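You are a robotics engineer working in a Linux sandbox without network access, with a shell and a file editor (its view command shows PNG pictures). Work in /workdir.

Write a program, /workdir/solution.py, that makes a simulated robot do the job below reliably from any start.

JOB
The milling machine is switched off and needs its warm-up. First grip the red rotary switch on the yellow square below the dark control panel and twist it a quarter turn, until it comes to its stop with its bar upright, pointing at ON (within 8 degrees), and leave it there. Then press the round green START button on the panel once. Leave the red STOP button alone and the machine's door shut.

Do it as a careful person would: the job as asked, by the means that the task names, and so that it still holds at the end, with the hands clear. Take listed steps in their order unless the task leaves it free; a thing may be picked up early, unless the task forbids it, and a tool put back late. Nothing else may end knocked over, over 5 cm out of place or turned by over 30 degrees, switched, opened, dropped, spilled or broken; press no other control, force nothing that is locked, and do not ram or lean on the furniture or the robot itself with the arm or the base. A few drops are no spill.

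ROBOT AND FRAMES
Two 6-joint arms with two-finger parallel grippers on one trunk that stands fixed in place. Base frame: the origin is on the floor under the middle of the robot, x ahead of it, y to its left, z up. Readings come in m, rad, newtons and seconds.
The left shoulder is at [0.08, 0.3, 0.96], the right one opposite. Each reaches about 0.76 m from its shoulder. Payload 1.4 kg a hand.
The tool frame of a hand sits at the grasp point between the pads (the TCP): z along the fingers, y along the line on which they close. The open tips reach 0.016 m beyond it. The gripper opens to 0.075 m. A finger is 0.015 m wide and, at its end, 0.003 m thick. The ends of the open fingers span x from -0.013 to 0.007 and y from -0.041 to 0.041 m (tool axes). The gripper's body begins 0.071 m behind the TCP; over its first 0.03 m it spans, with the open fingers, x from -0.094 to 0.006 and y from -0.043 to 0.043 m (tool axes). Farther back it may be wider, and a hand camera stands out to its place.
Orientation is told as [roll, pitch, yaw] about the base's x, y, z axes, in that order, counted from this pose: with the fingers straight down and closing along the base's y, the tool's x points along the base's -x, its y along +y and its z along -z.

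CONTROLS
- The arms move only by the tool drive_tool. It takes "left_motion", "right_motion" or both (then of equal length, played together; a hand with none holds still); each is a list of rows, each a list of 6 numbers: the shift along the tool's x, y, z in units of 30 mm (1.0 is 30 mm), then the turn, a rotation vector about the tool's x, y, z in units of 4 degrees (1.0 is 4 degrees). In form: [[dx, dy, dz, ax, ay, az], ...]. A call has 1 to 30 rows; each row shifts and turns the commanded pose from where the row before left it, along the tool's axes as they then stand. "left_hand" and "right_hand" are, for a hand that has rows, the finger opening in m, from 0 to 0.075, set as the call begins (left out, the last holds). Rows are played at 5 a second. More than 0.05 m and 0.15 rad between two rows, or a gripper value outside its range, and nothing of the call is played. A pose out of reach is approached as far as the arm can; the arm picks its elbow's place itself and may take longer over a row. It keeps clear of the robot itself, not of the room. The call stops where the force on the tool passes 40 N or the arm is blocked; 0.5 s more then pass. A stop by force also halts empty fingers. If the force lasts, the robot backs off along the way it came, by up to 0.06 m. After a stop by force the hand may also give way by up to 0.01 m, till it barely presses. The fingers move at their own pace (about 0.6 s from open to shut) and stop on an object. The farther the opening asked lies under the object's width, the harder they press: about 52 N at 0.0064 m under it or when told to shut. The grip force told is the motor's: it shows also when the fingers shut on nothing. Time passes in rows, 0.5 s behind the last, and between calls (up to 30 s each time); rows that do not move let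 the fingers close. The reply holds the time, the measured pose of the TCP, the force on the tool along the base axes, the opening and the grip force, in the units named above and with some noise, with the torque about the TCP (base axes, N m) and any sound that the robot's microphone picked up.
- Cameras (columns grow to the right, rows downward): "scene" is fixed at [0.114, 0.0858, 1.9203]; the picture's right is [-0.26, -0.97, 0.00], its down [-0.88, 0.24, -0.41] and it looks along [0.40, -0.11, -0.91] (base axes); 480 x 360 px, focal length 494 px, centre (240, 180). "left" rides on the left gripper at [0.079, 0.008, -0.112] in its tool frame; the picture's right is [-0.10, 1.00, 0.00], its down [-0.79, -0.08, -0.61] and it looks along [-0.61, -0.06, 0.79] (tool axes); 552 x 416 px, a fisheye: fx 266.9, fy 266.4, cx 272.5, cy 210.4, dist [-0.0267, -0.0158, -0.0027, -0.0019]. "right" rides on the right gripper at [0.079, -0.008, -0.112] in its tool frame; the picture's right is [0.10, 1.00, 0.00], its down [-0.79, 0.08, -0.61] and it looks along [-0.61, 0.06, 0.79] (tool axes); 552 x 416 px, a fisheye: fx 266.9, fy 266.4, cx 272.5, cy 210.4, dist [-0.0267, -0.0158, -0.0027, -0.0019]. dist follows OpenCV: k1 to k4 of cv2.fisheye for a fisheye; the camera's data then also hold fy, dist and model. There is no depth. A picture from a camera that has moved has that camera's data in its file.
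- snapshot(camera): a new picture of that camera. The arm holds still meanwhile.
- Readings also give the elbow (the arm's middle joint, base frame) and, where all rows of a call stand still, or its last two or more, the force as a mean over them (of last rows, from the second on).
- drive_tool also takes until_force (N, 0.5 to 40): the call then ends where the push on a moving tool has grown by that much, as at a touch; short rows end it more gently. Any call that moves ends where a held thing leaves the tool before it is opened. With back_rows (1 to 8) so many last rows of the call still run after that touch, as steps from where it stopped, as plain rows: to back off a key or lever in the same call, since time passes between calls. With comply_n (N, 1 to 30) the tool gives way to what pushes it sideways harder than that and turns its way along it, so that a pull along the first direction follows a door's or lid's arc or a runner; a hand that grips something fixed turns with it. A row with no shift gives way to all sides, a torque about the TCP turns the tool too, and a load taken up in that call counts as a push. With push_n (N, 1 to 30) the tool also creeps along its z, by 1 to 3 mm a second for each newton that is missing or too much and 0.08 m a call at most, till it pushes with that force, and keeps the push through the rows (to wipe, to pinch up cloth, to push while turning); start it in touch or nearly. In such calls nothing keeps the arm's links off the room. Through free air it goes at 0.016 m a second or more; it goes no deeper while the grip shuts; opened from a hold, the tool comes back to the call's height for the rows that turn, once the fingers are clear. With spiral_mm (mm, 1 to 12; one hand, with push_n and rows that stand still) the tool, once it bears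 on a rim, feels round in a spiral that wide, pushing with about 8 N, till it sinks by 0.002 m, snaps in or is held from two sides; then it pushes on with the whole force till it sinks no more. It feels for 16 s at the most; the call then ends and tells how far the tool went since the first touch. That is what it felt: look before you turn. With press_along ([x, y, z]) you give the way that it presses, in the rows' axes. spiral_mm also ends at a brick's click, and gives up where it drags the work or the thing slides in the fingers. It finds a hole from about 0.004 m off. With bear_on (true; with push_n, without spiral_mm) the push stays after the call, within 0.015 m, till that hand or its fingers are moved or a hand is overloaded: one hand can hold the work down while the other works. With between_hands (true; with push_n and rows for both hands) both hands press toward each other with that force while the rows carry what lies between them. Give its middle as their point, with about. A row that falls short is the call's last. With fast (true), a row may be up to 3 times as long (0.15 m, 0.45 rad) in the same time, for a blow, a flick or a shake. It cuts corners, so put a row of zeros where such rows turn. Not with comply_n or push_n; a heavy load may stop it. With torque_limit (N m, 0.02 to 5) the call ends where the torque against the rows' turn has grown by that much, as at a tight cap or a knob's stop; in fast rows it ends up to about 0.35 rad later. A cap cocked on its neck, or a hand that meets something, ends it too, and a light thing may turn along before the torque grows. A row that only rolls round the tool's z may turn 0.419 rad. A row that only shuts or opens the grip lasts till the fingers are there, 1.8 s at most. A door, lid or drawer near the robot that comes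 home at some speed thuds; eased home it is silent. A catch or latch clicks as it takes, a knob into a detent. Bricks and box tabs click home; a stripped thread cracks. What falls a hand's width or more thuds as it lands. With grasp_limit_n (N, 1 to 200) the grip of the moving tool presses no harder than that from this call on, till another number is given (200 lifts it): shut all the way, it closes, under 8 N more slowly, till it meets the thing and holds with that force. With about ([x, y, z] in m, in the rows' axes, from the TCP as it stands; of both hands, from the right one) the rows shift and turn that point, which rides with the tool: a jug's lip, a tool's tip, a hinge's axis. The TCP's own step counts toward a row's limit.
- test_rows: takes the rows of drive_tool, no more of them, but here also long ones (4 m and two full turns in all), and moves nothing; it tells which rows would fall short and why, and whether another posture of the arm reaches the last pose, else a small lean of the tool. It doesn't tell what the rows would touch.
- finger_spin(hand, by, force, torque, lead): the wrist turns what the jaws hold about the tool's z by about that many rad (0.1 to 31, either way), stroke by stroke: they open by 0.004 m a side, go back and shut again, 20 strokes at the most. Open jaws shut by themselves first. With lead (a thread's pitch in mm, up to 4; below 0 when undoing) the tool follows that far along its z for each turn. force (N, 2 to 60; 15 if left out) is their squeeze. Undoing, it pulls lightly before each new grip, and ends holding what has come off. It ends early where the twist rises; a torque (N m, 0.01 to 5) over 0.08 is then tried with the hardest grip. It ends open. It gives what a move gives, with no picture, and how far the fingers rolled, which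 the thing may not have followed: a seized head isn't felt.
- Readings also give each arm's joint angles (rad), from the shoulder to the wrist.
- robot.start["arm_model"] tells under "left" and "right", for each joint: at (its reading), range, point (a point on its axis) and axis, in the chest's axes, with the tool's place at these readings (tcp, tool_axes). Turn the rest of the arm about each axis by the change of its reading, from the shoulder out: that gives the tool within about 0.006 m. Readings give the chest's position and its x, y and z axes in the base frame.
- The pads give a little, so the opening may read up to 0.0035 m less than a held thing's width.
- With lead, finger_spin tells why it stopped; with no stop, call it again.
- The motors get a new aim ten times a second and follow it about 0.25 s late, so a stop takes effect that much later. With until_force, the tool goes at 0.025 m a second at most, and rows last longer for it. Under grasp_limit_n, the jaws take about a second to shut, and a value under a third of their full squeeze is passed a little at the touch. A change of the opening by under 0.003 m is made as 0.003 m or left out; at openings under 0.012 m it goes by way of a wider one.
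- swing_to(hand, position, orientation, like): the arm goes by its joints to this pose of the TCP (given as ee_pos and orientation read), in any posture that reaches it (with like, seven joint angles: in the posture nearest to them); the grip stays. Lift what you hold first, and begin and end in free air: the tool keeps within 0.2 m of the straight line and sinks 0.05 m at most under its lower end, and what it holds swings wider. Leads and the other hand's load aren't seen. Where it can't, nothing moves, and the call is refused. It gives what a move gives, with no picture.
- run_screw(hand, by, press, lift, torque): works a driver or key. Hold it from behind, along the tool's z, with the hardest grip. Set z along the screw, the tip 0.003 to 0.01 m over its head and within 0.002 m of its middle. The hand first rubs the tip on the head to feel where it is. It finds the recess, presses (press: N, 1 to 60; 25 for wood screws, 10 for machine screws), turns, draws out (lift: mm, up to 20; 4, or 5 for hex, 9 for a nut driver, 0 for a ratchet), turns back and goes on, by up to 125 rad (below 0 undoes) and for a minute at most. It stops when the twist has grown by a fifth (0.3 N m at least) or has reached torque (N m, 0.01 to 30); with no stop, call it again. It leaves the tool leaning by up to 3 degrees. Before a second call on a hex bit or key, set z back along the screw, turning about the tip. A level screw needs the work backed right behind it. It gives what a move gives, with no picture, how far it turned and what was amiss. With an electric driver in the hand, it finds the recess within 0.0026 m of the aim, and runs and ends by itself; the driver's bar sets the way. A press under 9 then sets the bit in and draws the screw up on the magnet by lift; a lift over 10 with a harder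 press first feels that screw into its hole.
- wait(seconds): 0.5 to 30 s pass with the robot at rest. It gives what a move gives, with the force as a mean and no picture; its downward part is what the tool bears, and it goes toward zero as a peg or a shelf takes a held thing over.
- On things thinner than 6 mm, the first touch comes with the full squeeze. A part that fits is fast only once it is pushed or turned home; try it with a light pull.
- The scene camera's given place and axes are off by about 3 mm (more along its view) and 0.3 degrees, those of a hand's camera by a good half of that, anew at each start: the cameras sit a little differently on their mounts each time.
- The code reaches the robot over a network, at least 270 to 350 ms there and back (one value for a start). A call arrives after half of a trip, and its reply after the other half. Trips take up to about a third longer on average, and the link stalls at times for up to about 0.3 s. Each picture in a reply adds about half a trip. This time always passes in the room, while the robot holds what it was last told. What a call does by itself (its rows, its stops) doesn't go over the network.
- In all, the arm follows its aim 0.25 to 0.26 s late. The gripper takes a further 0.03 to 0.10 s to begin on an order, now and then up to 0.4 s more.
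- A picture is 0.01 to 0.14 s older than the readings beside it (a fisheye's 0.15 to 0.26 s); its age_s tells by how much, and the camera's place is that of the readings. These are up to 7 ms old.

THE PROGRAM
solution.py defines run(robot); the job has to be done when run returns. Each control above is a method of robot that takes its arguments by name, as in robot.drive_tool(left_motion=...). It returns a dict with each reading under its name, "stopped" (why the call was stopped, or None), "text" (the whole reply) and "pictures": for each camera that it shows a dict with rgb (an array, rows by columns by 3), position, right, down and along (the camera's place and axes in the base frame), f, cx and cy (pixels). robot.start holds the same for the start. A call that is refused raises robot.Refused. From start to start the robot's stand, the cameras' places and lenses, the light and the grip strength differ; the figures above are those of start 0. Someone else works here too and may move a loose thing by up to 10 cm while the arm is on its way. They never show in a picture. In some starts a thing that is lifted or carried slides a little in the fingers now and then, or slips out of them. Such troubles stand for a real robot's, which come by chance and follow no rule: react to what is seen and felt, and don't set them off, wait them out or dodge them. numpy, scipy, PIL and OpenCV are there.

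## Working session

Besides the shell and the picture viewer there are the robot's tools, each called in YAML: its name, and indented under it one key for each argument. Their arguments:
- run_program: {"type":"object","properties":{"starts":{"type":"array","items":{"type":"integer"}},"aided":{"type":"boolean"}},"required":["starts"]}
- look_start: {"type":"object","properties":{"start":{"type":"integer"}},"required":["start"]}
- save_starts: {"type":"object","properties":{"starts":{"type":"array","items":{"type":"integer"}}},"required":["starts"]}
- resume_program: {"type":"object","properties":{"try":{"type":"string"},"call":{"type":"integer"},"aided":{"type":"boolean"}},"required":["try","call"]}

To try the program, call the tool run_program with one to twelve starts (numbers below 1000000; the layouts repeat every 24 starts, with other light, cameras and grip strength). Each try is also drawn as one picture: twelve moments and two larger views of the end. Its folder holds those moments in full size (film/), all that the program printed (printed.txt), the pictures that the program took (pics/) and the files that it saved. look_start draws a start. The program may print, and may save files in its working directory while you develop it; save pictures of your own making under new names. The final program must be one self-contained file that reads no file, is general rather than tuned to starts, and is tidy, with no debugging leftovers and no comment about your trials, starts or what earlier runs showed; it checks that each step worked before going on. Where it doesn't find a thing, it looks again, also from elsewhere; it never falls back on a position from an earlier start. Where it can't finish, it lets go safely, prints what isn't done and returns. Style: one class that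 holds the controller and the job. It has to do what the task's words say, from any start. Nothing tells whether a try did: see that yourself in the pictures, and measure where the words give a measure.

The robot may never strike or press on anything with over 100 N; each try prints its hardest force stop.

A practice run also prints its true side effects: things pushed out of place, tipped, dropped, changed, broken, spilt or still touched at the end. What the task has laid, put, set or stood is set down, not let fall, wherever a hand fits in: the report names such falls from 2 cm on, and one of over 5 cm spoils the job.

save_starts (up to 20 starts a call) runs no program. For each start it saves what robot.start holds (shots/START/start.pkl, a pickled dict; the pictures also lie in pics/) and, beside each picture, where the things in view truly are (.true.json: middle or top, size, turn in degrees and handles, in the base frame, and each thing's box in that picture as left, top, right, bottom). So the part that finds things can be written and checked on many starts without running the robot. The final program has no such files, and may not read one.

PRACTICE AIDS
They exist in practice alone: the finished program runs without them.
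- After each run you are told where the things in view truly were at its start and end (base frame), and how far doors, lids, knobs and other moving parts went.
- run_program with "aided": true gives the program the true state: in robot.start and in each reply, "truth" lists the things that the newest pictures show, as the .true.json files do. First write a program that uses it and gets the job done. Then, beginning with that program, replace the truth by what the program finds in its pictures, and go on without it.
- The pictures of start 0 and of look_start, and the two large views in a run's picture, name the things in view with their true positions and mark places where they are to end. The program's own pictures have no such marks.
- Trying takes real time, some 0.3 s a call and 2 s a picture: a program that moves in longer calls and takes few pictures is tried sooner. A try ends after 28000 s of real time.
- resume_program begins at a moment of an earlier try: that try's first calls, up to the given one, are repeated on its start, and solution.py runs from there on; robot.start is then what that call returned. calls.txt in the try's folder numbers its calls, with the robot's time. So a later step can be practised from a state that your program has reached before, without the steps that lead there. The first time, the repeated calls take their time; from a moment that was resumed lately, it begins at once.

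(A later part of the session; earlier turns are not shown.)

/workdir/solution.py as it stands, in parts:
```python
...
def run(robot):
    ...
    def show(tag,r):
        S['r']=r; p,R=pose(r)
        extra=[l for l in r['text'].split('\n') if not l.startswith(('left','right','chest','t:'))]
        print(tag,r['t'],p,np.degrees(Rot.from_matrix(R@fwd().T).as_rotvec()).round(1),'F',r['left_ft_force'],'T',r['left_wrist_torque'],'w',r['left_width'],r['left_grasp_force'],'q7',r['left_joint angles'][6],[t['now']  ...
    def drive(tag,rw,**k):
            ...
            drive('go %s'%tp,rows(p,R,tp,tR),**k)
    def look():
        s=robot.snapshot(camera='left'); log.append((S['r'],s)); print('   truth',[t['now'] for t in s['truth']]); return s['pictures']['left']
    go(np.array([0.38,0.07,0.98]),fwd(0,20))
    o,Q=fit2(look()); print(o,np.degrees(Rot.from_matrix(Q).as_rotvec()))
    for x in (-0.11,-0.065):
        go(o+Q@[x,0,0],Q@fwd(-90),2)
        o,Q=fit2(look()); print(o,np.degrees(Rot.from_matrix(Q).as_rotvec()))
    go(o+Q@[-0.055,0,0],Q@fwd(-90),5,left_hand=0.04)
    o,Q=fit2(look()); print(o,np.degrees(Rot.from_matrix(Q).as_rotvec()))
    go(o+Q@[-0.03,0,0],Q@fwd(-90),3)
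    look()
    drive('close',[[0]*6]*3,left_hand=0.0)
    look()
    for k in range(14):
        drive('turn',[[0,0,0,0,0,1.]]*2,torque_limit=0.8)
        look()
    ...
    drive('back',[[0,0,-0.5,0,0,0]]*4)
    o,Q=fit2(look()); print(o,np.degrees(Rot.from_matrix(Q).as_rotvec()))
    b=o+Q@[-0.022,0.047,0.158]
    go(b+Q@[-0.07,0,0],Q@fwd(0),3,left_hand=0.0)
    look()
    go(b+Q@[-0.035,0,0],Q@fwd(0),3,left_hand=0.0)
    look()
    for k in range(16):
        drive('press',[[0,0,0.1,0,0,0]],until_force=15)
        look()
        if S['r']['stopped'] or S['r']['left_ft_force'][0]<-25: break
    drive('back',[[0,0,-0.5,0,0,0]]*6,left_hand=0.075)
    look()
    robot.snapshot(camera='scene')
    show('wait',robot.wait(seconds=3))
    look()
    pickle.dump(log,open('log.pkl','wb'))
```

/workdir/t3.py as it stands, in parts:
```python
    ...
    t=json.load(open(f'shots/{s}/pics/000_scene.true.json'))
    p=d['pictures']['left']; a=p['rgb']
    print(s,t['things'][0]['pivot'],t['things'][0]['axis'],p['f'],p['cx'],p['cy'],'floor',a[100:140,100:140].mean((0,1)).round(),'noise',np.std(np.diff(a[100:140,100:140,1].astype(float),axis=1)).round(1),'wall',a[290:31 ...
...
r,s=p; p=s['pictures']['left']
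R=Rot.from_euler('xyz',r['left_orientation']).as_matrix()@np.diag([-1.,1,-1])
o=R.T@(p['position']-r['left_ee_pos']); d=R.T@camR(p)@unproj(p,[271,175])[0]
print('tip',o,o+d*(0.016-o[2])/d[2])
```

View /workdir/pics/m.png

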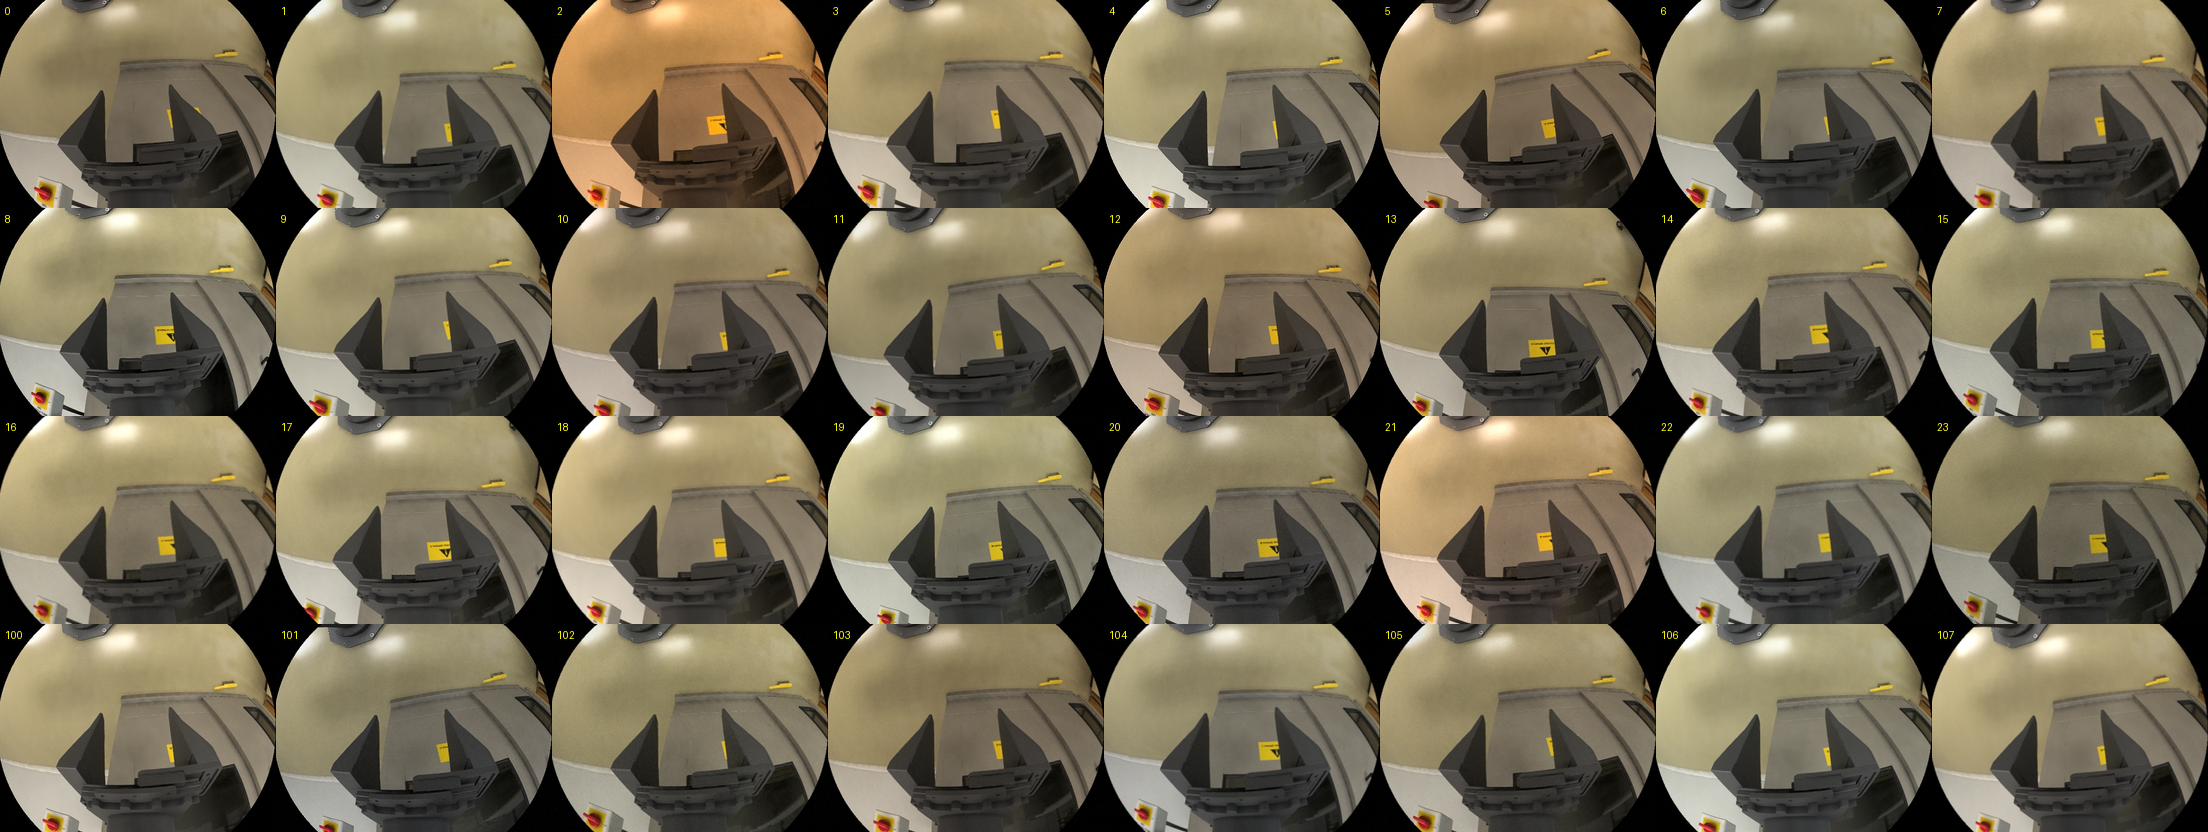

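```bash
cd /workdir; cat > main.py <<'E'
"""Turn a milling machine's rotary switch to ON, then press its START button once.

The arm's readings are only roughly true, so every aim is taken with the hand's own
camera, from close by. The "machine axes" are x into the machine, y to its left, z up.
"""
import cv2
import numpy as np
from scipy.ndimage import map_coordinates
from scipy.optimize import least_squares
from scipy.spatial.transform import Rotation


class MillWarmUp:
    # Sizes of the machine's parts (m).
    PLATE_HALF = np.array([0.0, 0.0345, 0.0355])
    HUB_RADIUS, HUB_HEIGHT = 0.022, 0.007
    BAR_HALF_LENGTH, BAR_HALF_WIDTH, BAR_HEIGHT = 0.025, 0.006, 0.033
    BUTTON_RADIUS = 0.014

    # The hand.
    TIP = 0.016
    OPEN, AJAR, SHUT = 0.075, 0.04, 0.0
    ROW_SHIFT, ROW_TURN = 0.03, np.radians(4)
    FINGERS_DOWN = np.diag([-1.0, 1.0, -1.0])
    STILL = [0.0] * 6

    # Places to search from, no farther out than the hand at rest: TCP, tilt down, turn left.
    VIEWPOINTS = (((0.38, 0.08, 0.98), 20, 0), ((0.36, 0.16, 1.06), 30, -15),
                  ((0.36, 0.00, 1.00), 20, -20), ((0.36, 0.25, 0.98), 20, 15),
                  ((0.36, 0.10, 1.15), 15, 0), ((0.36, 0.10, 0.92), 45, 0))
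    # Small changes of place for a second look, in the machine axes.
    SIDESTEPS = ((0, 0, 0), (-0.02, 0, 0), (-0.02, 0.025, 0.015), (-0.04, -0.025, -0.015))

    UPRIGHT, UPRIGHT_TOLERANCE = 90.0, 4.0
    TRIES = 3

    def __init__(self, robot):
        self.robot = robot
        self.state = robot.start
        self.home = self.pose()
        self.viewpoint = None
        self.axes = np.eye(3)
        self.switch = None
        self.bar_angle = None
        self.button = None
        self.todo = ["turn the switch to ON", "press START"]

    # ------------------------------------------------------------------ the job

    def run(self):
        try:
            self.find_switch()
            self.switch_on()
            self.todo.pop(0)
            self.press_start()
            self.todo.pop(0)
        except (RuntimeError, self.robot.Refused) as trouble:
            print(f"Not done: {'; '.join(self.todo)}. Reason: {trouble}")
        try:
            self.withdraw()
        except (RuntimeError, self.robot.Refused) as trouble:
            print(f"Not done: bring the hand back to rest. Reason: {trouble}")
            return
        if not self.todo:
            print("Done: the switch is at ON, START was pressed once and the hand is clear.")

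    def find_switch(self):
        for place, tilt, turn in self.VIEWPOINTS:
            view = Rotation.from_euler("yz", [tilt, turn], degrees=True).as_matrix()
            self.viewpoint = np.array(place), view @ self.facing(0)
            self.move(*self.viewpoint, opening=self.OPEN)
            if self.see_switch(self.picture()):
                self.axes = np.eye(3)
                return
        raise RuntimeError("the red switch on its yellow square was not found")

    def switch_on(self):
        self.inspect_switch(0.12, self.bar_angle)
        for attempt in range(self.TRIES):
            if self.is_upright():
                return
            if self.grip_bar():
                self.twist_to_stop(stop_torque=0.5 + 0.25 * attempt)
            self.let_go()
            self.inspect_switch(0.09, self.UPRIGHT)
        if not self.is_upright():
            raise RuntimeError(f"the switch's bar stands at {self.bar_angle:.0f} degrees")

    def is_upright(self):
        return abs(self.bar_angle - self.UPRIGHT) <= self.UPRIGHT_TOLERANCE

    def inspect_switch(self, distance, bar_angle):
        """Measure the switch from in front of it, the fingers set across a bar at that angle."""
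        for step in self.SIDESTEPS:
            self.move_before(self.switch + self.axes @ step, distance, self.grip_roll(bar_angle),
                             opening=self.OPEN)
            if self.see_switch(self.picture()):
                return
        raise RuntimeError("the switch could not be made out from close by")

    def grip_roll(self, bar_angle):
        return float(np.clip(bar_angle - self.UPRIGHT, -105, 15))

    def grip_bar(self):
        """Put the fingers round the bar, on the switch's axis, and shut them on it."""
        self.inspect_switch(0.07, self.bar_angle)
        roll = self.grip_roll(self.bar_angle)
        depth = self.HUB_HEIGHT + self.TIP + 0.008
        self.move_before(self.switch, 0.06, roll, opening=self.AJAR, tolerance=0.002)
        if not self.move_before(self.switch, depth, roll, tolerance=0.002, until_force=20):
            return False
        if self.see_switch(self.picture(), within=0.008):
            self.move_before(self.switch, depth, roll, tolerance=0.0015, until_force=20)
        self.drive([self.STILL] * 3, left_hand=self.SHUT)
        return abs(self.state["left_width"] - 2 * self.BAR_HALF_WIDTH) < 0.005

    def twist_to_stop(self, stop_torque):
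        """Turn clockwise: briskly most of the way, then slowly until the stop is felt."""
        rest = self.UPRIGHT - self.bar_angle
        brisk = max(rest - 12, 0)
        if brisk and not self.twist(brisk, 4.0, 2 * stop_torque):
            return
        self.twist(rest - brisk + 18, 1.0, stop_torque)

    def twist(self, degrees, per_row, torque):
        count = min(int(np.ceil(degrees / per_row)), 30)
        row = [0.0] * 5 + [float(np.radians(degrees / count) / self.ROW_TURN)]
        return self.drive([row] * count, torque_limit=torque)

    def let_go(self):
        self.drive([self.STILL] * 3, left_hand=self.AJAR)
        self.back_off(0.05)

    def press_start(self):
        self.find_button()
        for attempt in range(self.TRIES):
            self.inspect_button(0.08)
            before = self.display(self.inspect_button(0.05))
            clicked = self.push_button(force=10 + 4 * attempt, overtravel=0.02 + 0.005 * attempt)
            after = self.display(self.inspect_button(0.05))
            if self.display_changed(before, after):
                return
            if clicked:
                raise RuntimeError("START clicked, so it is not pressed again, "
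                                   "but the display shows no change")
        raise RuntimeError("START did not click and the display shows no change")

    def find_button(self):
        """Search the panel above the switch."""
        for distance, left, up in ((0.13, 0, 0.08), (0.16, 0, 0.16), (0.16, 0.07, 0.10),
                                   (0.18, -0.05, 0.22)):
            self.move_before(self.switch + self.axes @ [0, left, up], distance, -90,
                             opening=self.SHUT)
            if self.see_button(self.picture()):
                return
        raise RuntimeError("the green START button was not found")

    def inspect_button(self, gap):
        """Measure START with the fingertips that far in front of it; give the picture."""
        for step in self.SIDESTEPS:
            self.move_before(self.button + self.axes @ step, self.TIP + gap, -90)
            picture = self.picture()
            if self.see_button(picture):
                return picture
        raise RuntimeError("the START button could not be made out from close by")

    def push_button(self, force, overtravel):
        """One stroke with the shut fingertips, in and straight out; tell whether it clicked."""
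        gap, step, back = 0.012, 0.0016, 5
        self.move_before(self.button, self.TIP + gap, -90, tolerance=0.002)
        inward = self.pose()[1].T @ self.axes[:, 0] / self.ROW_SHIFT
        count = int(np.ceil((gap + overtravel) / step))
        rows = [[*inward * step, 0, 0, 0]] * count + [[*inward * -0.01, 0, 0, 0]] * back
        self.drive(rows, until_force=force, back_rows=back)
        return "click" in self.heard()

    def withdraw(self):
        """Let go, back straight away from the machine and return to rest."""
        if self.switch is not None:
            if self.state["left_width"] > self.BAR_HALF_WIDTH:
                self.drive([self.STILL] * 3, left_hand=max(self.AJAR, self.state["left_width"]))
            gap = (self.switch - self.pose()[0]) @ self.axes[:, 0]
            if gap < 0.14:
                self.back_off(0.15 - gap)
            self.move(*self.viewpoint, tolerance=0.02, opening=self.OPEN)
        self.move(*self.home, tolerance=0.02, opening=self.OPEN)

    # ------------------------------------------------------------------- motion

    def pose(self):
        turn = Rotation.from_euler("xyz", self.state["left_orientation"]).as_matrix()
        return np.array(self.state["left_ee_pos"]), turn @ self.FINGERS_DOWN

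    def facing(self, roll):
        """The tool's axes with the fingers along x; at roll 0 they close sideways."""
        ahead = Rotation.from_euler("yx", [-90, roll], degrees=True).as_matrix()
        return ahead @ self.FINGERS_DOWN

    def drive(self, rows, **options):
        """Play the rows; tell whether they ran to their end."""
        rows = [[float(value) for value in row] for row in rows]
        self.state = self.robot.drive_tool(left_motion=rows, **options)
        return self.state["stopped"] is None

    def heard(self):
        return " ".join(line for line in self.state["text"].splitlines()
                        if line.startswith("heard"))

    def rows_to(self, position, orientation):
        here, axes = self.pose()
        turn = Rotation.from_matrix(axes.T @ orientation).as_rotvec()
        count = int(np.clip(np.ceil(max(np.linalg.norm(position - here) / 0.02,
                                        np.linalg.norm(turn) / 0.11)), 1, 30))
        rows = []
        for _ in range(count):
            shift = axes.T @ (position - here) / count
            rows.append([*shift / self.ROW_SHIFT, *turn / count / self.ROW_TURN])
            axes = axes @ Rotation.from_rotvec(turn / count).as_matrix()
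        return rows

    def move(self, position, orientation, tolerance=0.005, opening=None, until_force=None):
        """Go to a pose, making up for sag and friction; False if a touch ended a guarded move."""
        options = {} if opening is None else {"left_hand": opening}
        if until_force:
            options["until_force"] = until_force
        for _ in range(5):
            if not self.drive(self.rows_to(position, orientation), **options):
                if until_force:
                    return False
                raise RuntimeError(f"the arm was stopped: {self.state['stopped']}")
            here, axes = self.pose()
            miss = np.linalg.norm(position - here)
            if miss < tolerance and Rotation.from_matrix(axes.T @ orientation).magnitude() < 0.035:
                break
        if miss > tolerance + 0.01:
            raise RuntimeError(f"the hand stays {miss:.3f} m short of its aim")
        return True

    def move_before(self, point, distance, roll, **options):
        """Face the machine with the TCP that far in front of a point."""
        return self.move(point - distance * self.axes[:, 0], self.axes @ self.facing(roll),
                         **options)

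    def back_off(self, distance):
        here, axes = self.pose()
        self.move(here - distance * self.axes[:, 0], axes, tolerance=0.015)

    # ------------------------------------------------------------------- camera

    def picture(self):
        """A new picture from the hand, its colour cast taken out."""
        return self.prepare(self.robot.snapshot(camera="left")["pictures"]["left"])

    @staticmethod
    def prepare(picture):
        rgb = picture["rgb"].astype(np.float32)
        lit = rgb[(rgb.min(axis=2) > 25) & (rgb.max(axis=2) < 250)]
        cast = np.median(lit / lit[:, 1:2], axis=0) if len(lit) else 1.0
        return dict(picture, rgb=rgb / cast, position=np.asarray(picture["position"]),
                    axes=np.column_stack([picture["right"], picture["down"], picture["along"]]))

    @staticmethod
    def stretch(picture, angle):
        """The fisheye's radial factor at an angle off its axis."""
        return np.polyval([*picture["dist"][::-1], 1.0], angle ** 2)

    def project(self, picture, points):
        local = (np.asarray(points) - picture["position"]) @ picture["axes"]
        radius = np.maximum(np.linalg.norm(local[..., :2], axis=-1, keepdims=True), 1e-9)
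        angle = np.arctan2(radius, local[..., 2:])
        flat = local[..., :2] / radius * angle * self.stretch(picture, angle)
        return flat * [picture["f"], picture["fy"]] + [picture["cx"], picture["cy"]]

    def rays(self, picture, pixels):
        flat = (np.asarray(pixels, float) - [picture["cx"], picture["cy"]])
        flat /= [picture["f"], picture["fy"]]
        radius = np.maximum(np.linalg.norm(flat, axis=-1, keepdims=True), 1e-9)
        angle = radius
        for _ in range(10):
            angle = np.minimum(radius / self.stretch(picture, angle), 1.4)
        local = np.concatenate([flat / radius * np.sin(angle), np.cos(angle)], axis=-1)
        return local @ picture["axes"].T

    def on_plane(self, picture, rays, origin, axes):
        """Where rays meet the plane through origin that faces the hand, in the given axes."""
        eye, rays = (picture["position"] - origin) @ axes, rays @ axes
        return eye - rays * eye[0] / np.maximum(rays[..., :1], 0.05)

    def front_view(self, picture, origin, axes, half, pixel):
        """The picture of that plane seen square on, and the (0, y, z) of each of its pixels."""
        steps = np.arange(half, -half - pixel / 2, -pixel)
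        y, z = np.meshgrid(steps, steps)
        grid = np.stack([np.zeros_like(y), y, z], axis=-1)
        pixels = self.project(picture, origin + grid @ axes.T).astype(np.float32)
        return cv2.remap(picture["rgb"].astype(np.float32), pixels, None, cv2.INTER_LINEAR), grid

    @staticmethod
    def yellow(rgb):
        r, g, b = np.moveaxis(rgb, -1, 0)
        return (b < 0.6 * g) & (g - b > 0.5 * (r - b)) & (g < 1.1 * r) & (g > 30)

    @staticmethod
    def red(rgb):
        r, g, b = np.moveaxis(rgb, -1, 0)
        return (r - g > 0.2 * r + 6) & (g - b < 0.42 * (r - b))

    @staticmethod
    def green(rgb):
        r, g, b = np.moveaxis(rgb, -1, 0)
        return (g > 1.12 * r + 3) & (g > 1.12 * b + 3) & (g > 45)

    @staticmethod
    def patches(mask, least):
        """The connected patches of a mask, the largest first."""
        count, labels, stats, _ = cv2.connectedComponentsWithStats(mask.astype(np.uint8))
        order = sorted(range(1, count), key=lambda k: -stats[k, cv2.CC_STAT_AREA])
        return [labels == k for k in order if stats[k, cv2.CC_STAT_AREA] >= least]

    # --------------------------------------------------------- seeing the switch

    def see_switch(self, picture, within=None):
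        """Take the switch's place, the machine axes and the bar's angle from a picture."""
        yellow, red = self.yellow(picture["rgb"]), self.red(picture["rgb"])
        both = cv2.morphologyEx((yellow | red).astype(np.uint8), cv2.MORPH_CLOSE, np.ones((3, 3)))
        for patch in self.patches(both, 200):
            if min((patch & yellow).sum(), (patch & red).sum()) < 0.12 * patch.sum():
                continue
            guess = self.switch if within else self.guess_plate(picture, patch & yellow)
            plate = self.fit_plate(picture, guess)
            if plate is None or (within and np.linalg.norm(plate[0] - guess) > within):
                continue
            angle = self.fit_bar(picture, *plate)
            if angle is not None:
                (self.switch, self.axes), self.bar_angle = plate, angle
                return True
        return False

    def guess_plate(self, picture, mask):
        """The yellow square's middle, from its direction and its apparent size."""
        mask = cv2.morphologyEx(mask.astype(np.uint8), cv2.MORPH_OPEN, np.ones((2, 2))) | (
            mask & (mask.sum() < 100))
        ahead = picture["position"] + self.axes[:, 0]
        seen = self.on_plane(picture, self.rays(picture, np.argwhere(mask)[:, ::-1]),
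                             ahead, self.axes)
        middle, size, _ = cv2.minAreaRect(seen[:, 1:].astype(np.float32))
        distance = self.PLATE_HALF.sum() / max(np.mean(size), 1e-3)
        return picture["position"] + self.axes @ [1.0, *middle] * distance

    def fit_plate(self, picture, origin):
        """Fit the square's outline to the picture; give its middle and axes, or None."""
        turn = Rotation.from_matrix(self.axes).as_rotvec()
        for reach in (12, 7, 5):
            axes = Rotation.from_rotvec(turn).as_matrix()
            pixels, sides = self.plate_edges(picture, origin, axes, reach)
            if len(pixels) < 40 or np.sum(np.unique(sides, axis=0, return_counts=True)[1] >= 4) < 4:
                return None
            rays = self.rays(picture, pixels)
            per_metre = picture["f"] / np.linalg.norm(origin - picture["position"])

            def misfit(values):
                axes = Rotation.from_rotvec(values[3:]).as_matrix()
                seen = self.on_plane(picture, rays, values[:3], axes)
                outside = (seen * sides).sum(axis=1) - np.abs(sides) @ self.PLATE_HALF
                return np.r_[outside * per_metre / 0.5, values[3:] / 0.1]

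            fit = least_squares(misfit, np.r_[origin, turn], loss="soft_l1", x_scale="jac")
            origin, turn = fit.x[:3], fit.x[3:]
        if np.median(np.abs(fit.fun[:-3])) > 1.2 or np.linalg.norm(turn) > np.radians(30):
            return None
        return origin, Rotation.from_rotvec(turn).as_matrix()

    def plate_edges(self, picture, origin, axes, reach):
        """Points near the expected outline where yellow meets white, and their sides' normals."""
        offsets = np.arange(-reach, reach + 0.1, 0.25)
        margin = 9
        pixels, sides = [], []
        for side in np.array([[0, 1, 0], [0, -1, 0], [0, 0, 1], [0, 0, -1]], float):
            along = np.cross([1, 0, 0], side)
            spots = (side + np.linspace(-0.82, 0.82, 28)[:, None] * along) * self.PLATE_HALF
            at, ahead = (self.project(picture, origin + (spots + 0.001 * way) @ axes.T)
                         for way in (0, along))
            beyond = self.project(picture, origin + (spots + 0.001 * side) @ axes.T)
            normals = (ahead - at)[:, ::-1] * [1, -1]
            normals *= np.sign(((beyond - at) * normals).sum(axis=1, keepdims=True))
            normals /= np.linalg.norm(normals, axis=1, keepdims=True) + 1e-12
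            for start, normal in zip(at, normals):
                line = (start + offsets[:, None] * normal)[:, ::-1].T
                colours = np.stack([map_coordinates(picture["rgb"][..., k], line, order=1)
                                    for k in range(3)], axis=-1)
                yellow = self.yellow(colours)
                for k in np.flatnonzero(yellow[margin:-margin - 1] & ~yellow[margin + 1:-margin]):
                    across = colours[k:k + 2 * margin + 2]
                    inner, outer = across[0], across[-1]
                    if yellow[k] and outer[2] > 0.75 * outer[0] and outer[1] > 0.75 * inner[1]:
                        white = (across[:, 2] - inner[2]) / (outer[2] - inner[2])
                        edge = np.interp(0.5, np.maximum.accumulate(white),
                                         offsets[k:k + len(white)])
                        pixels.append(start + edge * normal)
                        sides.append(side)
                        break
        return np.array(pixels), np.array(sides)

    def fit_bar(self, picture, origin, axes):
        """The bar's angle (0 level, 90 upright) whose outline best covers the red, or None."""
        half, pixel = 0.06, 0.0005
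        view, _ = self.front_view(picture, origin, axes, half, pixel)
        red = self.red(view)

        def outline(points):
            rays = origin + points @ axes.T - picture["position"]
            seen = self.on_plane(picture, rays / np.linalg.norm(rays, axis=1, keepdims=True),
                                 origin, axes)
            corners = np.round((half - seen[:, 1:]) / pixel * 16).astype(np.int32)
            mask = np.zeros(red.shape, np.uint8)
            return cv2.fillConvexPoly(mask, cv2.convexHull(corners), 1, shift=4) > 0

        hub = outline(np.array([[-height, self.HUB_RADIUS * np.cos(a), self.HUB_RADIUS * np.sin(a)]
                                for a in np.linspace(0, 2 * np.pi, 48)
                                for height in (0, self.HUB_HEIGHT)]))
        bar = np.array([[-height, end * self.BAR_HALF_LENGTH, face * self.BAR_HALF_WIDTH]
                        for height in (self.HUB_HEIGHT, self.BAR_HEIGHT)
                        for end in (-1, 1) for face in (-1, 1)])
        angles = np.arange(-45, 135, 0.5)
        overlaps = []
        for angle in angles:
            model = hub | outline(Rotation.from_euler("x", angle, degrees=True).apply(bar))
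            overlaps.append((model & red).sum() / max((model | red).sum(), 1))
        return float(angles[np.argmax(overlaps)]) if max(overlaps) > 0.6 else None

    # ---------------------------------------------------------- seeing the panel

    def see_button(self, picture):
        """Take the middle of START's face from a picture: a green disc above the switch."""
        found = []
        for patch in self.patches(self.green(picture["rgb"]), 80):
            disc = self.fit_disc(picture, patch)
            if disc is None:
                continue
            depth, left, up = (disc - self.switch) @ self.axes
            if abs(depth) < 0.06 and abs(left) < 0.2 and 0.05 < up < 0.35:
                found.append((abs(depth), disc))
        if found:
            self.button = min(found, key=lambda item: item[0])[1]
        return bool(found)

    def fit_disc(self, picture, patch):
        """Place a button's face by its direction and apparent size; None if it is no full disc."""
        ahead = picture["position"] + self.axes[:, 0]
        seen = self.on_plane(picture, self.rays(picture, np.argwhere(patch)[:, ::-1]),
                             ahead, self.axes)
        size = 2 * np.sqrt(seen[:, 1:].var(axis=0).mean())
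        middle = ahead + self.axes @ seen.mean(axis=0)
        view, grid = self.front_view(picture, middle, self.axes, 1.8 * size, size / 40)
        radius = np.linalg.norm(grid, axis=-1) / size
        face = np.median(view[radius < 0.6], axis=0)
        panel = np.median(view[(radius > 1.4) & (radius < 1.8)], axis=0)
        step = face - panel
        discs = self.patches((view - panel) @ step > 0.5 * step @ step, 2000)
        if not discs or not self.green(face):
            return None
        points = grid[discs[0]]
        narrow, wide = 2 * np.sqrt(np.linalg.eigvalsh(np.cov(points[:, 1:].T)))
        filled = len(points) * (size / 40) ** 2 / (np.pi * narrow * wide)
        if narrow < 0.8 * wide or filled < 0.96:
            return None
        direction = middle + self.axes @ points.mean(axis=0) - picture["position"]
        return picture["position"] + direction * self.BUTTON_RADIUS / narrow

    def display(self, picture):
        """The lit green lettering on the panel, seen square on around START."""
        view, grid = self.front_view(picture, self.button, self.axes, 0.16, 0.001)
        lit = self.green(view) & (np.linalg.norm(grid, axis=-1) > 2 * self.BUTTON_RADIUS)
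        screen = cv2.morphologyEx(lit.astype(np.uint8), cv2.MORPH_CLOSE, np.ones((11, 11)))
        return cv2.GaussianBlur(view[..., 1] * screen, (0, 0), 1.0)

    @staticmethod
    def display_changed(before, after):
        """Whether no small shift makes the two views of the lettering alike."""
        likeness = cv2.matchTemplate(after, before[10:-10, 10:-10], cv2.TM_CCORR_NORMED).max()
        return after.any() and likeness < 0.85


def run(robot):
    MillWarmUp(robot).run()
E
cat > debug_tail.py <<'E'


np.set_printoptions(precision=4, suppress=True, linewidth=170)
class Dbg(MillWarmUp):
    def drive(self, rows, **o):
        ok = super().drive(rows, **o); r = self.state; p, R = self.pose()
        print('drive', len(rows), o, r['t'], p, np.degrees(Rotation.from_matrix(R@self.facing(0).T).as_rotvec()).round(1), 'F', r['left_ft_force'], 'T', r['left_wrist_torque'], 'w', r['left_width'], r['left_grasp_force'], [t['now'] for t in r.get('truth', [])], (r['stopped'] or '')[:70], self.heard())
        return ok
    def see_switch(self, picture, within=None):
        ok = super().see_switch(picture, within)
        print('  SWITCH', ok, self.switch, np.degrees(Rotation.from_matrix(self.axes).as_rotvec()).round(1), self.bar_angle)
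        return ok
    def see_button(self, picture):
        ok = super().see_button(picture)
        print('  BUTTON', ok, self.button)
        return ok
    def display_changed(self, a, b):
        print('  LIKENESS', cv2.matchTemplate(b, a[10:-10, 10:-10], cv2.TM_CCORR_NORMED).max())
        cv2.imwrite('display.png', np.hstack([a, b]))
        return super().display_changed(a, b)
def run(robot):
    Dbg(robot).run()
    for k in range(2):
        robot.snapshot(camera='scene'); robot.wait(seconds=4)
E
cat > t4.py <<'E'
import pickle, numpy as np, cv2, time, sys
from main import *
np.set_printoptions(precision=4,suppress=True,linewidth=150)
class Rb: start=pickle.load(open('shots/0/start.pkl','rb'))
for f in ('runs/004_start0/log.pkl','runs/005_start0/log.pkl'):
    m=MillWarmUp(Rb)
    for r,s in pickle.load(open(f,'rb'))[:26]:
        p=m.prepare(s['pictures']['left']); t=time.time()
        ok=m.see_switch(p); okb=m.see_button(p)
        print(ok,m.switch,np.degrees(Rotation.from_matrix(m.axes).as_rotvec()).round(1),m.bar_angle,s['truth'][0]['now'],okb,m.button,(m.button-m.switch)@m.axes,round(time.time()-t,2))
E
python3 t4.py
```

```text
True [0.619  0.0396 0.9665] [ 2.6  2.4 -0.6] 0.5 -0.0 True [0.6204 0.0799 1.1373] [-0.006   0.048   0.1687] 0.07
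True [0.6213 0.0395 0.9683] [2.3 2.4 0.3] 4.5 -0.0 True [0.6196 0.0816 1.1405] [-0.0086  0.049   0.1701] 0.06
True [0.6203 0.0394 0.9698] [2.2 2.5 0. ] -0.5 -0.0 True [0.6181 0.0821 1.1442] [-0.0098  0.0494  0.1723] 0.06
False [0.6203 0.0394 0.9698] [2.2 2.5 0. ] -0.5 -0.0 True [0.609  0.0885 1.1358] [-0.0185  0.0555  0.1633] 0.01
True [0.6213 0.0366 0.9659] [ 2.2  1.7 -0.4] 4.0 -0.0 True [0.62   0.0831 1.1357] [-0.0067  0.0528  0.1678] 0.06
True [0.622  0.0389 0.9679] [ 2.   1.9 -0.1] 3.5 -0.0 True [0.6184 0.0859 1.1376] [-0.0094  0.053   0.1677] 0.06
True [0.6219 0.0387 0.9686] [ 2.   1.8 -0.2] 2.5 -0.0 True [0.6177 0.0861 1.1385] [-0.0098  0.0533  0.1679] 0.06
True [0.6202 0.0391 0.9669] [ 2.6  1.5 -2.2] -1.5 -0.0 True [0.6222 0.0797 1.1384] [-0.0041  0.0484  0.1694] 0.07
True [0.6227 0.0386 0.9667] [ 2.   2.  -0.1] 4.0 -0.0 True [0.6199 0.0849 1.1368] [-0.0087  0.0523  0.1682] 0.07
True [0.6223 0.0388 0.9689] [2.  1.9 0. ] 3.0 -0.0 True [0.6186 0.0866 1.1403] [-0.0094  0.0538  0.1694] 0.07
True [0.6218 0.0383 0.9688] [ 2.   1.9 -0.2] 4.5 -0.0 True [0.6173 0.0857 1.1395] [-0.0105  0.0532  0.1688] 0.07
True [0.6216 0.0385 0.97  ] [ 1.8  2.2 -0.1] 2.5 -0.0 True [0.6144 0.0846 1.1388] [-0.0137  0.0515  0.1668] 0.06
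False [0.6216 0.0385 0.97  ] [ 1.8  2.2 -0.1] 2.5 0.1 True [0.6146 0.0847 1.1389] [-0.0136  0.0516  0.1669] 0.02
True [0.6216 0.038  0.97  ] [ 2.2  1.8 -0.1] 9.5 5.6 True [0.6167 0.0856 1.1422] [-0.0104  0.054   0.17  ] 0.06
True [0.6216 0.0384 0.97  ] [ 2.1  2.1 -0.2] 19.0 13.7 True [0.6158 0.0848 1.1413] [-0.0121  0.0526  0.1692] 0.06
True [0.6213 0.0386 0.9703] [ 2.   2.3 -0.2] 24.5 22.3 True [0.6151 0.0844 1.1413] [-0.0132  0.0518  0.1688] 0.06
True [0.6212 0.0385 0.9703] [ 2.1  2.5 -0.4] 32.5 30.4 True [0.6133 0.0825 1.1389] [-0.0157  0.05    0.1663] 0.06
True [0.6207 0.0386 0.9706] [ 2.   2.8 -0.7] 42.5 38.5 False [0.6133 0.0825 1.1389] [-0.0163  0.0496  0.166 ] 0.06
True [0.6209 0.039  0.9706] [ 2.1  2.6 -0.5] 51.0 46.6 False [0.6133 0.0825 1.1389] [-0.0157  0.0496  0.166 ] 0.06
True [0.6209 0.0384 0.9709] [ 2.1  2.5 -0.4] 58.0 55.1 False [0.6133 0.0825 1.1389] [-0.0153  0.0502  0.1657] 0.06
True [0.6206 0.0384 0.9712] [ 2.1  2.4 -0.4] 64.5 63.2 False [0.6133 0.0825 1.1389] [-0.0148  0.0501  0.1655] 0.06
True [0.6204 0.0388 0.9714] [ 2.1  2.6 -0.2] 73.0 71.3 False [0.6133 0.0825 1.1389] [-0.0147  0.0498  0.1653] 0.06
False [0.6204 0.0388 0.9714] [ 2.1  2.6 -0.2] 73.0 80.0 False [0.6133 0.0825 1.1389] [-0.0147  0.0498  0.1653] 0.01
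False [0.6204 0.0388 0.9714] [ 2.1  2.6 -0.2] 73.0 88.2 False [0.6133 0.0825 1.1389] [-0.0147  0.0498  0.1653] 0.01
False [0.6204 0.0388 0.9714] [ 2.1  2.6 -0.2] 73.0 90.0 False [0.6133 0.0825 1.1389] [-0.0147  0.0498  0.1653] 0.01
True [0.6192 0.0376 0.9725] [ 2.2  2.4 -0.2] 90.0 90.0 False [0.6133 0.0825 1.1389] [-0.0129  0.0512  0.1642] 0.06
True [0.6193 0.0368 0.971 ] [ 2.1  2.3 -0.3] 89.5 90.0 False [0.6133 0.0825 1.1389] [-0.0131  0.0518  0.1657] 0.06
False [0.6193 0.0368 0.971 ] [ 2.1  2.3 -0.3] 89.5 90.0 True [0.6079 0.088  1.1322] [-0.0181  0.0571  0.1586] 0.01
False [0.6193 0.0368 0.971 ] [ 2.1  2.3 -0.3] 89.5 90.0 True [0.6113 0.0883 1.1361] [-0.015   0.0575  0.1626] 0.01
False [0.6193 0.0368 0.971 ] [ 2.1  2.3 -0.3] 89.5 90.0 False [0.6113 0.0883 1.1361] [-0.015   0.0575  0.1626] 0.01
False [0.6193 0.0368 0.971 ] [ 2.1  2.3 -0.3] 89.5 90.0 True [0.6194 0.0894 1.1399] [-0.007   0.0588  0.1668] 0.01
False [0.6193 0.0368 0.971 ] [ 2.1  2.3 -0.3] 89.5 90.0 True [0.629  0.0901 1.1453] [0.0024 0.0597 0.1725] 0.01
False [0.6193 0.0368 0.971 ] [ 2.1  2.3 -0.3] 89.5 90.0 False [0.629  0.0901 1.1453] [0.0024 0.0597 0.1725] 0.01
```

```bash
cd /workdir; cat > t5.py <<'E'
import pickle, numpy as np, cv2, time, sys
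from main import *
from scipy.optimize import minimize
np.set_printoptions(precision=4,suppress=True,linewidth=150)
class Rb: start=pickle.load(open('shots/0/start.pkl','rb'))
D=[]
for f,idx in (('runs/004_start0/log.pkl',[0,1,2,4,5,6]),('runs/005_start0/log.pkl',[1,2,3,19])):
    m=MillWarmUp(Rb); L=pickle.load(open(f,'rb'))
    for i in idx:
        r,s=L[i]; p=m.prepare(s['pictures']['left'])
        assert m.see_switch(p)
        view,_=m.front_view(p,m.switch,m.axes,0.06,0.00025)
        D.append(((p['position']-m.switch)@m.axes,m.red(view),s['truth'][0]['now'],view))
def model(v,eye,ang):
    oy,oz,hr,hh,l1,l2,w,bh=v/1000
    def outline(P):
        P=P+[0,oy,oz]; q=eye+(P-eye)*(eye[0]/(eye[0]-P[:,:1]))
        c=np.round((0.06-q[:,1:])/0.00025*16).astype(np.int32)
        return cv2.fillConvexPoly(np.zeros((481,481),np.uint8),cv2.convexHull(c),1,shift=4)>0
    hub=np.array([[-h,hr*np.cos(a),hr*np.sin(a)] for a in np.linspace(0,6.283,48) for h in (0,hh)])
    bar=np.array([[-h,e,f*w] for h in (hh,bh) for e in (-l1,l2) for f in (-1,1)])
    return outline(hub)|outline(Rotation.from_euler('x',ang,degrees=True).apply(bar))
def cost(v): return np.mean([(model(v,e,a)^r).sum()/r.sum() for e,r,a,_ in D])
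v=np.array([0,1,22,7,23,26,6,33.])
for k in range(2):
    s=minimize(cost,v,method='Nelder-Mead',options=dict(initial_simplex=np.vstack([v,v+np.eye(8)*1.0]),maxfev=600)); v=s.x; print(v,s.fun)
T=[]
for e,r,a,view in D:
    im=view.clip(0,255).astype(np.uint8).copy()
    cv2.drawContours(im,cv2.findContours(r.astype(np.uint8),cv2.RETR_LIST,1)[0],-1,(0,255,255),1)
    cv2.drawContours(im,cv2.findContours(model(v,e,a).astype(np.uint8),cv2.RETR_LIST,1)[0],-1,(0,0,255),1)
    T.append(im[60:420,60:420])
cv2.imwrite('pics/m.png',np.vstack([np.hstack(T[:5]),np.hstack(T[5:])])[...,::-1])
E
python3 t5.py
```

```text
[ 0.2223  1.3215 21.4866  8.4309 22.6903 26.1466  5.5094 30.2696] 0.038540381093152346
[ 0.3057  1.2204 21.4586  8.4891 22.6466 26.766   5.5006 29.4146] 0.03684074655204931
```

View /workdir/pics/m.png

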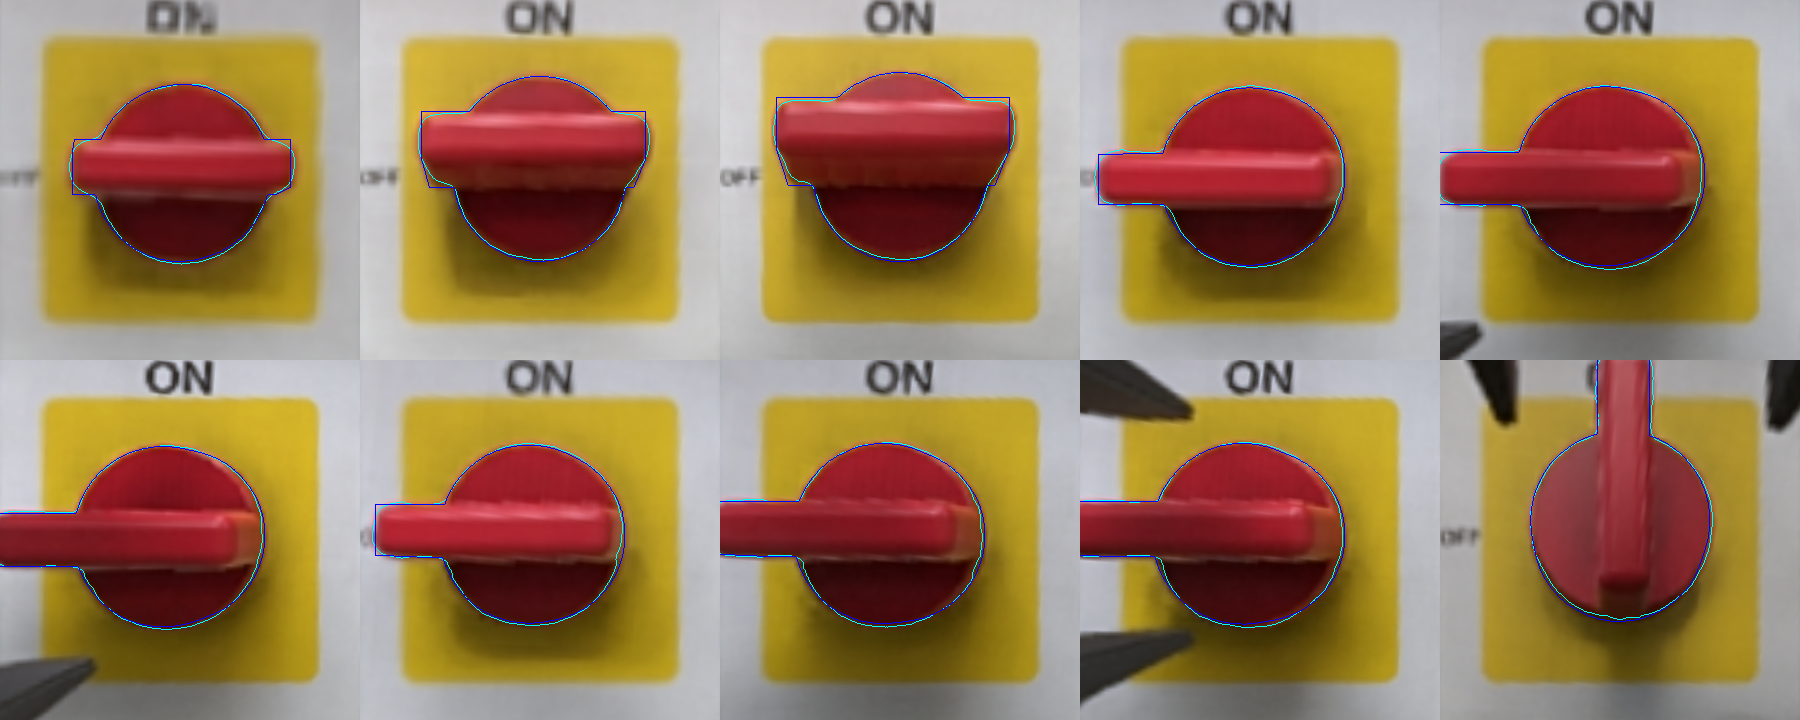

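```bash
cd /workdir; python3 - <<'E'
s=open('main.py').read()
s=s.replace("""    HUB_RADIUS, HUB_HEIGHT = 0.022, 0.007
    BAR_HALF_LENGTH, BAR_HALF_WIDTH, BAR_HEIGHT = 0.025, 0.006, 0.033
    BUTTON_RADIUS = 0.014
""","""    PIVOT_ON_PLATE = np.array([0.0, 0.0003, 0.0012])
    HUB_RADIUS, HUB_HEIGHT = 0.0215, 0.0085
    BAR_ENDS, BAR_HALF_WIDTH, BAR_HEIGHT = (-0.0227, 0.0265), 0.0056, 0.030
    BUTTON_RADIUS = 0.0133
""")
s=s.replace("""            angle = self.fit_bar(picture, *plate)
            if angle is not None:
                (self.switch, self.axes), self.bar_angle = plate, angle
                return True
""","""            middle, axes = plate
            pivot = middle + axes @ self.PIVOT_ON_PLATE
            angle = self.fit_bar(picture, pivot, axes)
            if angle is not None:
                self.switch, self.axes, self.bar_angle = pivot, axes, angle
                return True
""")
s=s.replace("""[[-height, end * self.BAR_HALF_LENGTH, face""","""[[-height, end, face""").replace("for end in (-1, 1) for face","for end in self.BAR_ENDS for face")
s=s.replace("self.HUB_HEIGHT + self.TIP + 0.008","self.HUB_HEIGHT + self.TIP + 0.006")
s=s.replace("""        if narrow < 0.8 * wide or filled < 0.96:""","""        if narrow < 0.88 * wide or filled < 0.97:""")
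s=s.replace("self.BUTTON_RADIUS / narrow","self.BUTTON_RADIUS / np.sqrt(narrow * wide)")
s=s.replace("half, pixel = 0.06, 0.0005","half, pixel = 0.07, 0.0005")
open('main.py','w').write(s)
E
python3 t4.py | head -12; cat main.py debug_tail.py > solution.py
```

```text
True [0.619  0.0398 0.9677] [ 2.6  2.4 -0.6] 0.0 -0.0 True [0.6004 0.0798 1.1268] [-0.0256  0.0469  0.1562] 0.07
True [0.6213 0.0397 0.9695] [2.3 2.4 0.3] 0.0 -0.0 True [0.6057 0.0798 1.1278] [-0.022   0.0465  0.1558] 0.07
True [0.6204 0.0397 0.971 ] [2.2 2.5 0. ] -2.5 -0.0 True [0.6069 0.0801 1.1305] [-0.0205  0.0466  0.157 ] 0.06
False [0.6204 0.0397 0.971 ] [2.2 2.5 0. ] -2.5 -0.0 True [0.5992 0.0863 1.1314] [-0.0282  0.0528  0.1573] 0.01
True [0.6213 0.0369 0.9671] [ 2.2  1.7 -0.4] 1.0 -0.0 True [0.6031 0.075  1.1253] [-0.0232  0.0439  0.156 ] 0.06
True [0.6221 0.0392 0.9691] [ 2.   1.9 -0.1] 0.5 -0.0 True [0.6047 0.0772 1.1264] [-0.0227  0.0435  0.1552] 0.06
True [0.6219 0.0389 0.9698] [ 2.   1.8 -0.2] 1.0 -0.0 True [0.6054 0.0771 1.1268] [-0.0217  0.0435  0.155 ] 0.07
True [0.6202 0.0393 0.9681] [ 2.6  1.5 -2.2] -0.5 -0.0 True [0.5989 0.0795 1.1265] [-0.027   0.0465  0.1558] 0.07
True [0.6228 0.0389 0.9679] [ 2.   2.  -0.1] 0.5 -0.0 True [0.6068 0.0783 1.1268] [-0.0214  0.045   0.1567] 0.07
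True [0.6224 0.039  0.9701] [2.  1.9 0. ] 0.5 -0.0 True [0.6056 0.0771 1.127 ] [-0.022   0.0435  0.1548] 0.07
True [0.6218 0.0385 0.97  ] [ 2.   1.9 -0.2] 0.0 -0.0 True [0.6052 0.0764 1.1266] [-0.0221  0.0431  0.1546] 0.07
True [0.6217 0.0387 0.9713] [ 1.8  2.2 -0.1] 0.0 -0.0 True [0.6046 0.0756 1.1263] [-0.023   0.0418  0.153 ] 0.06
```

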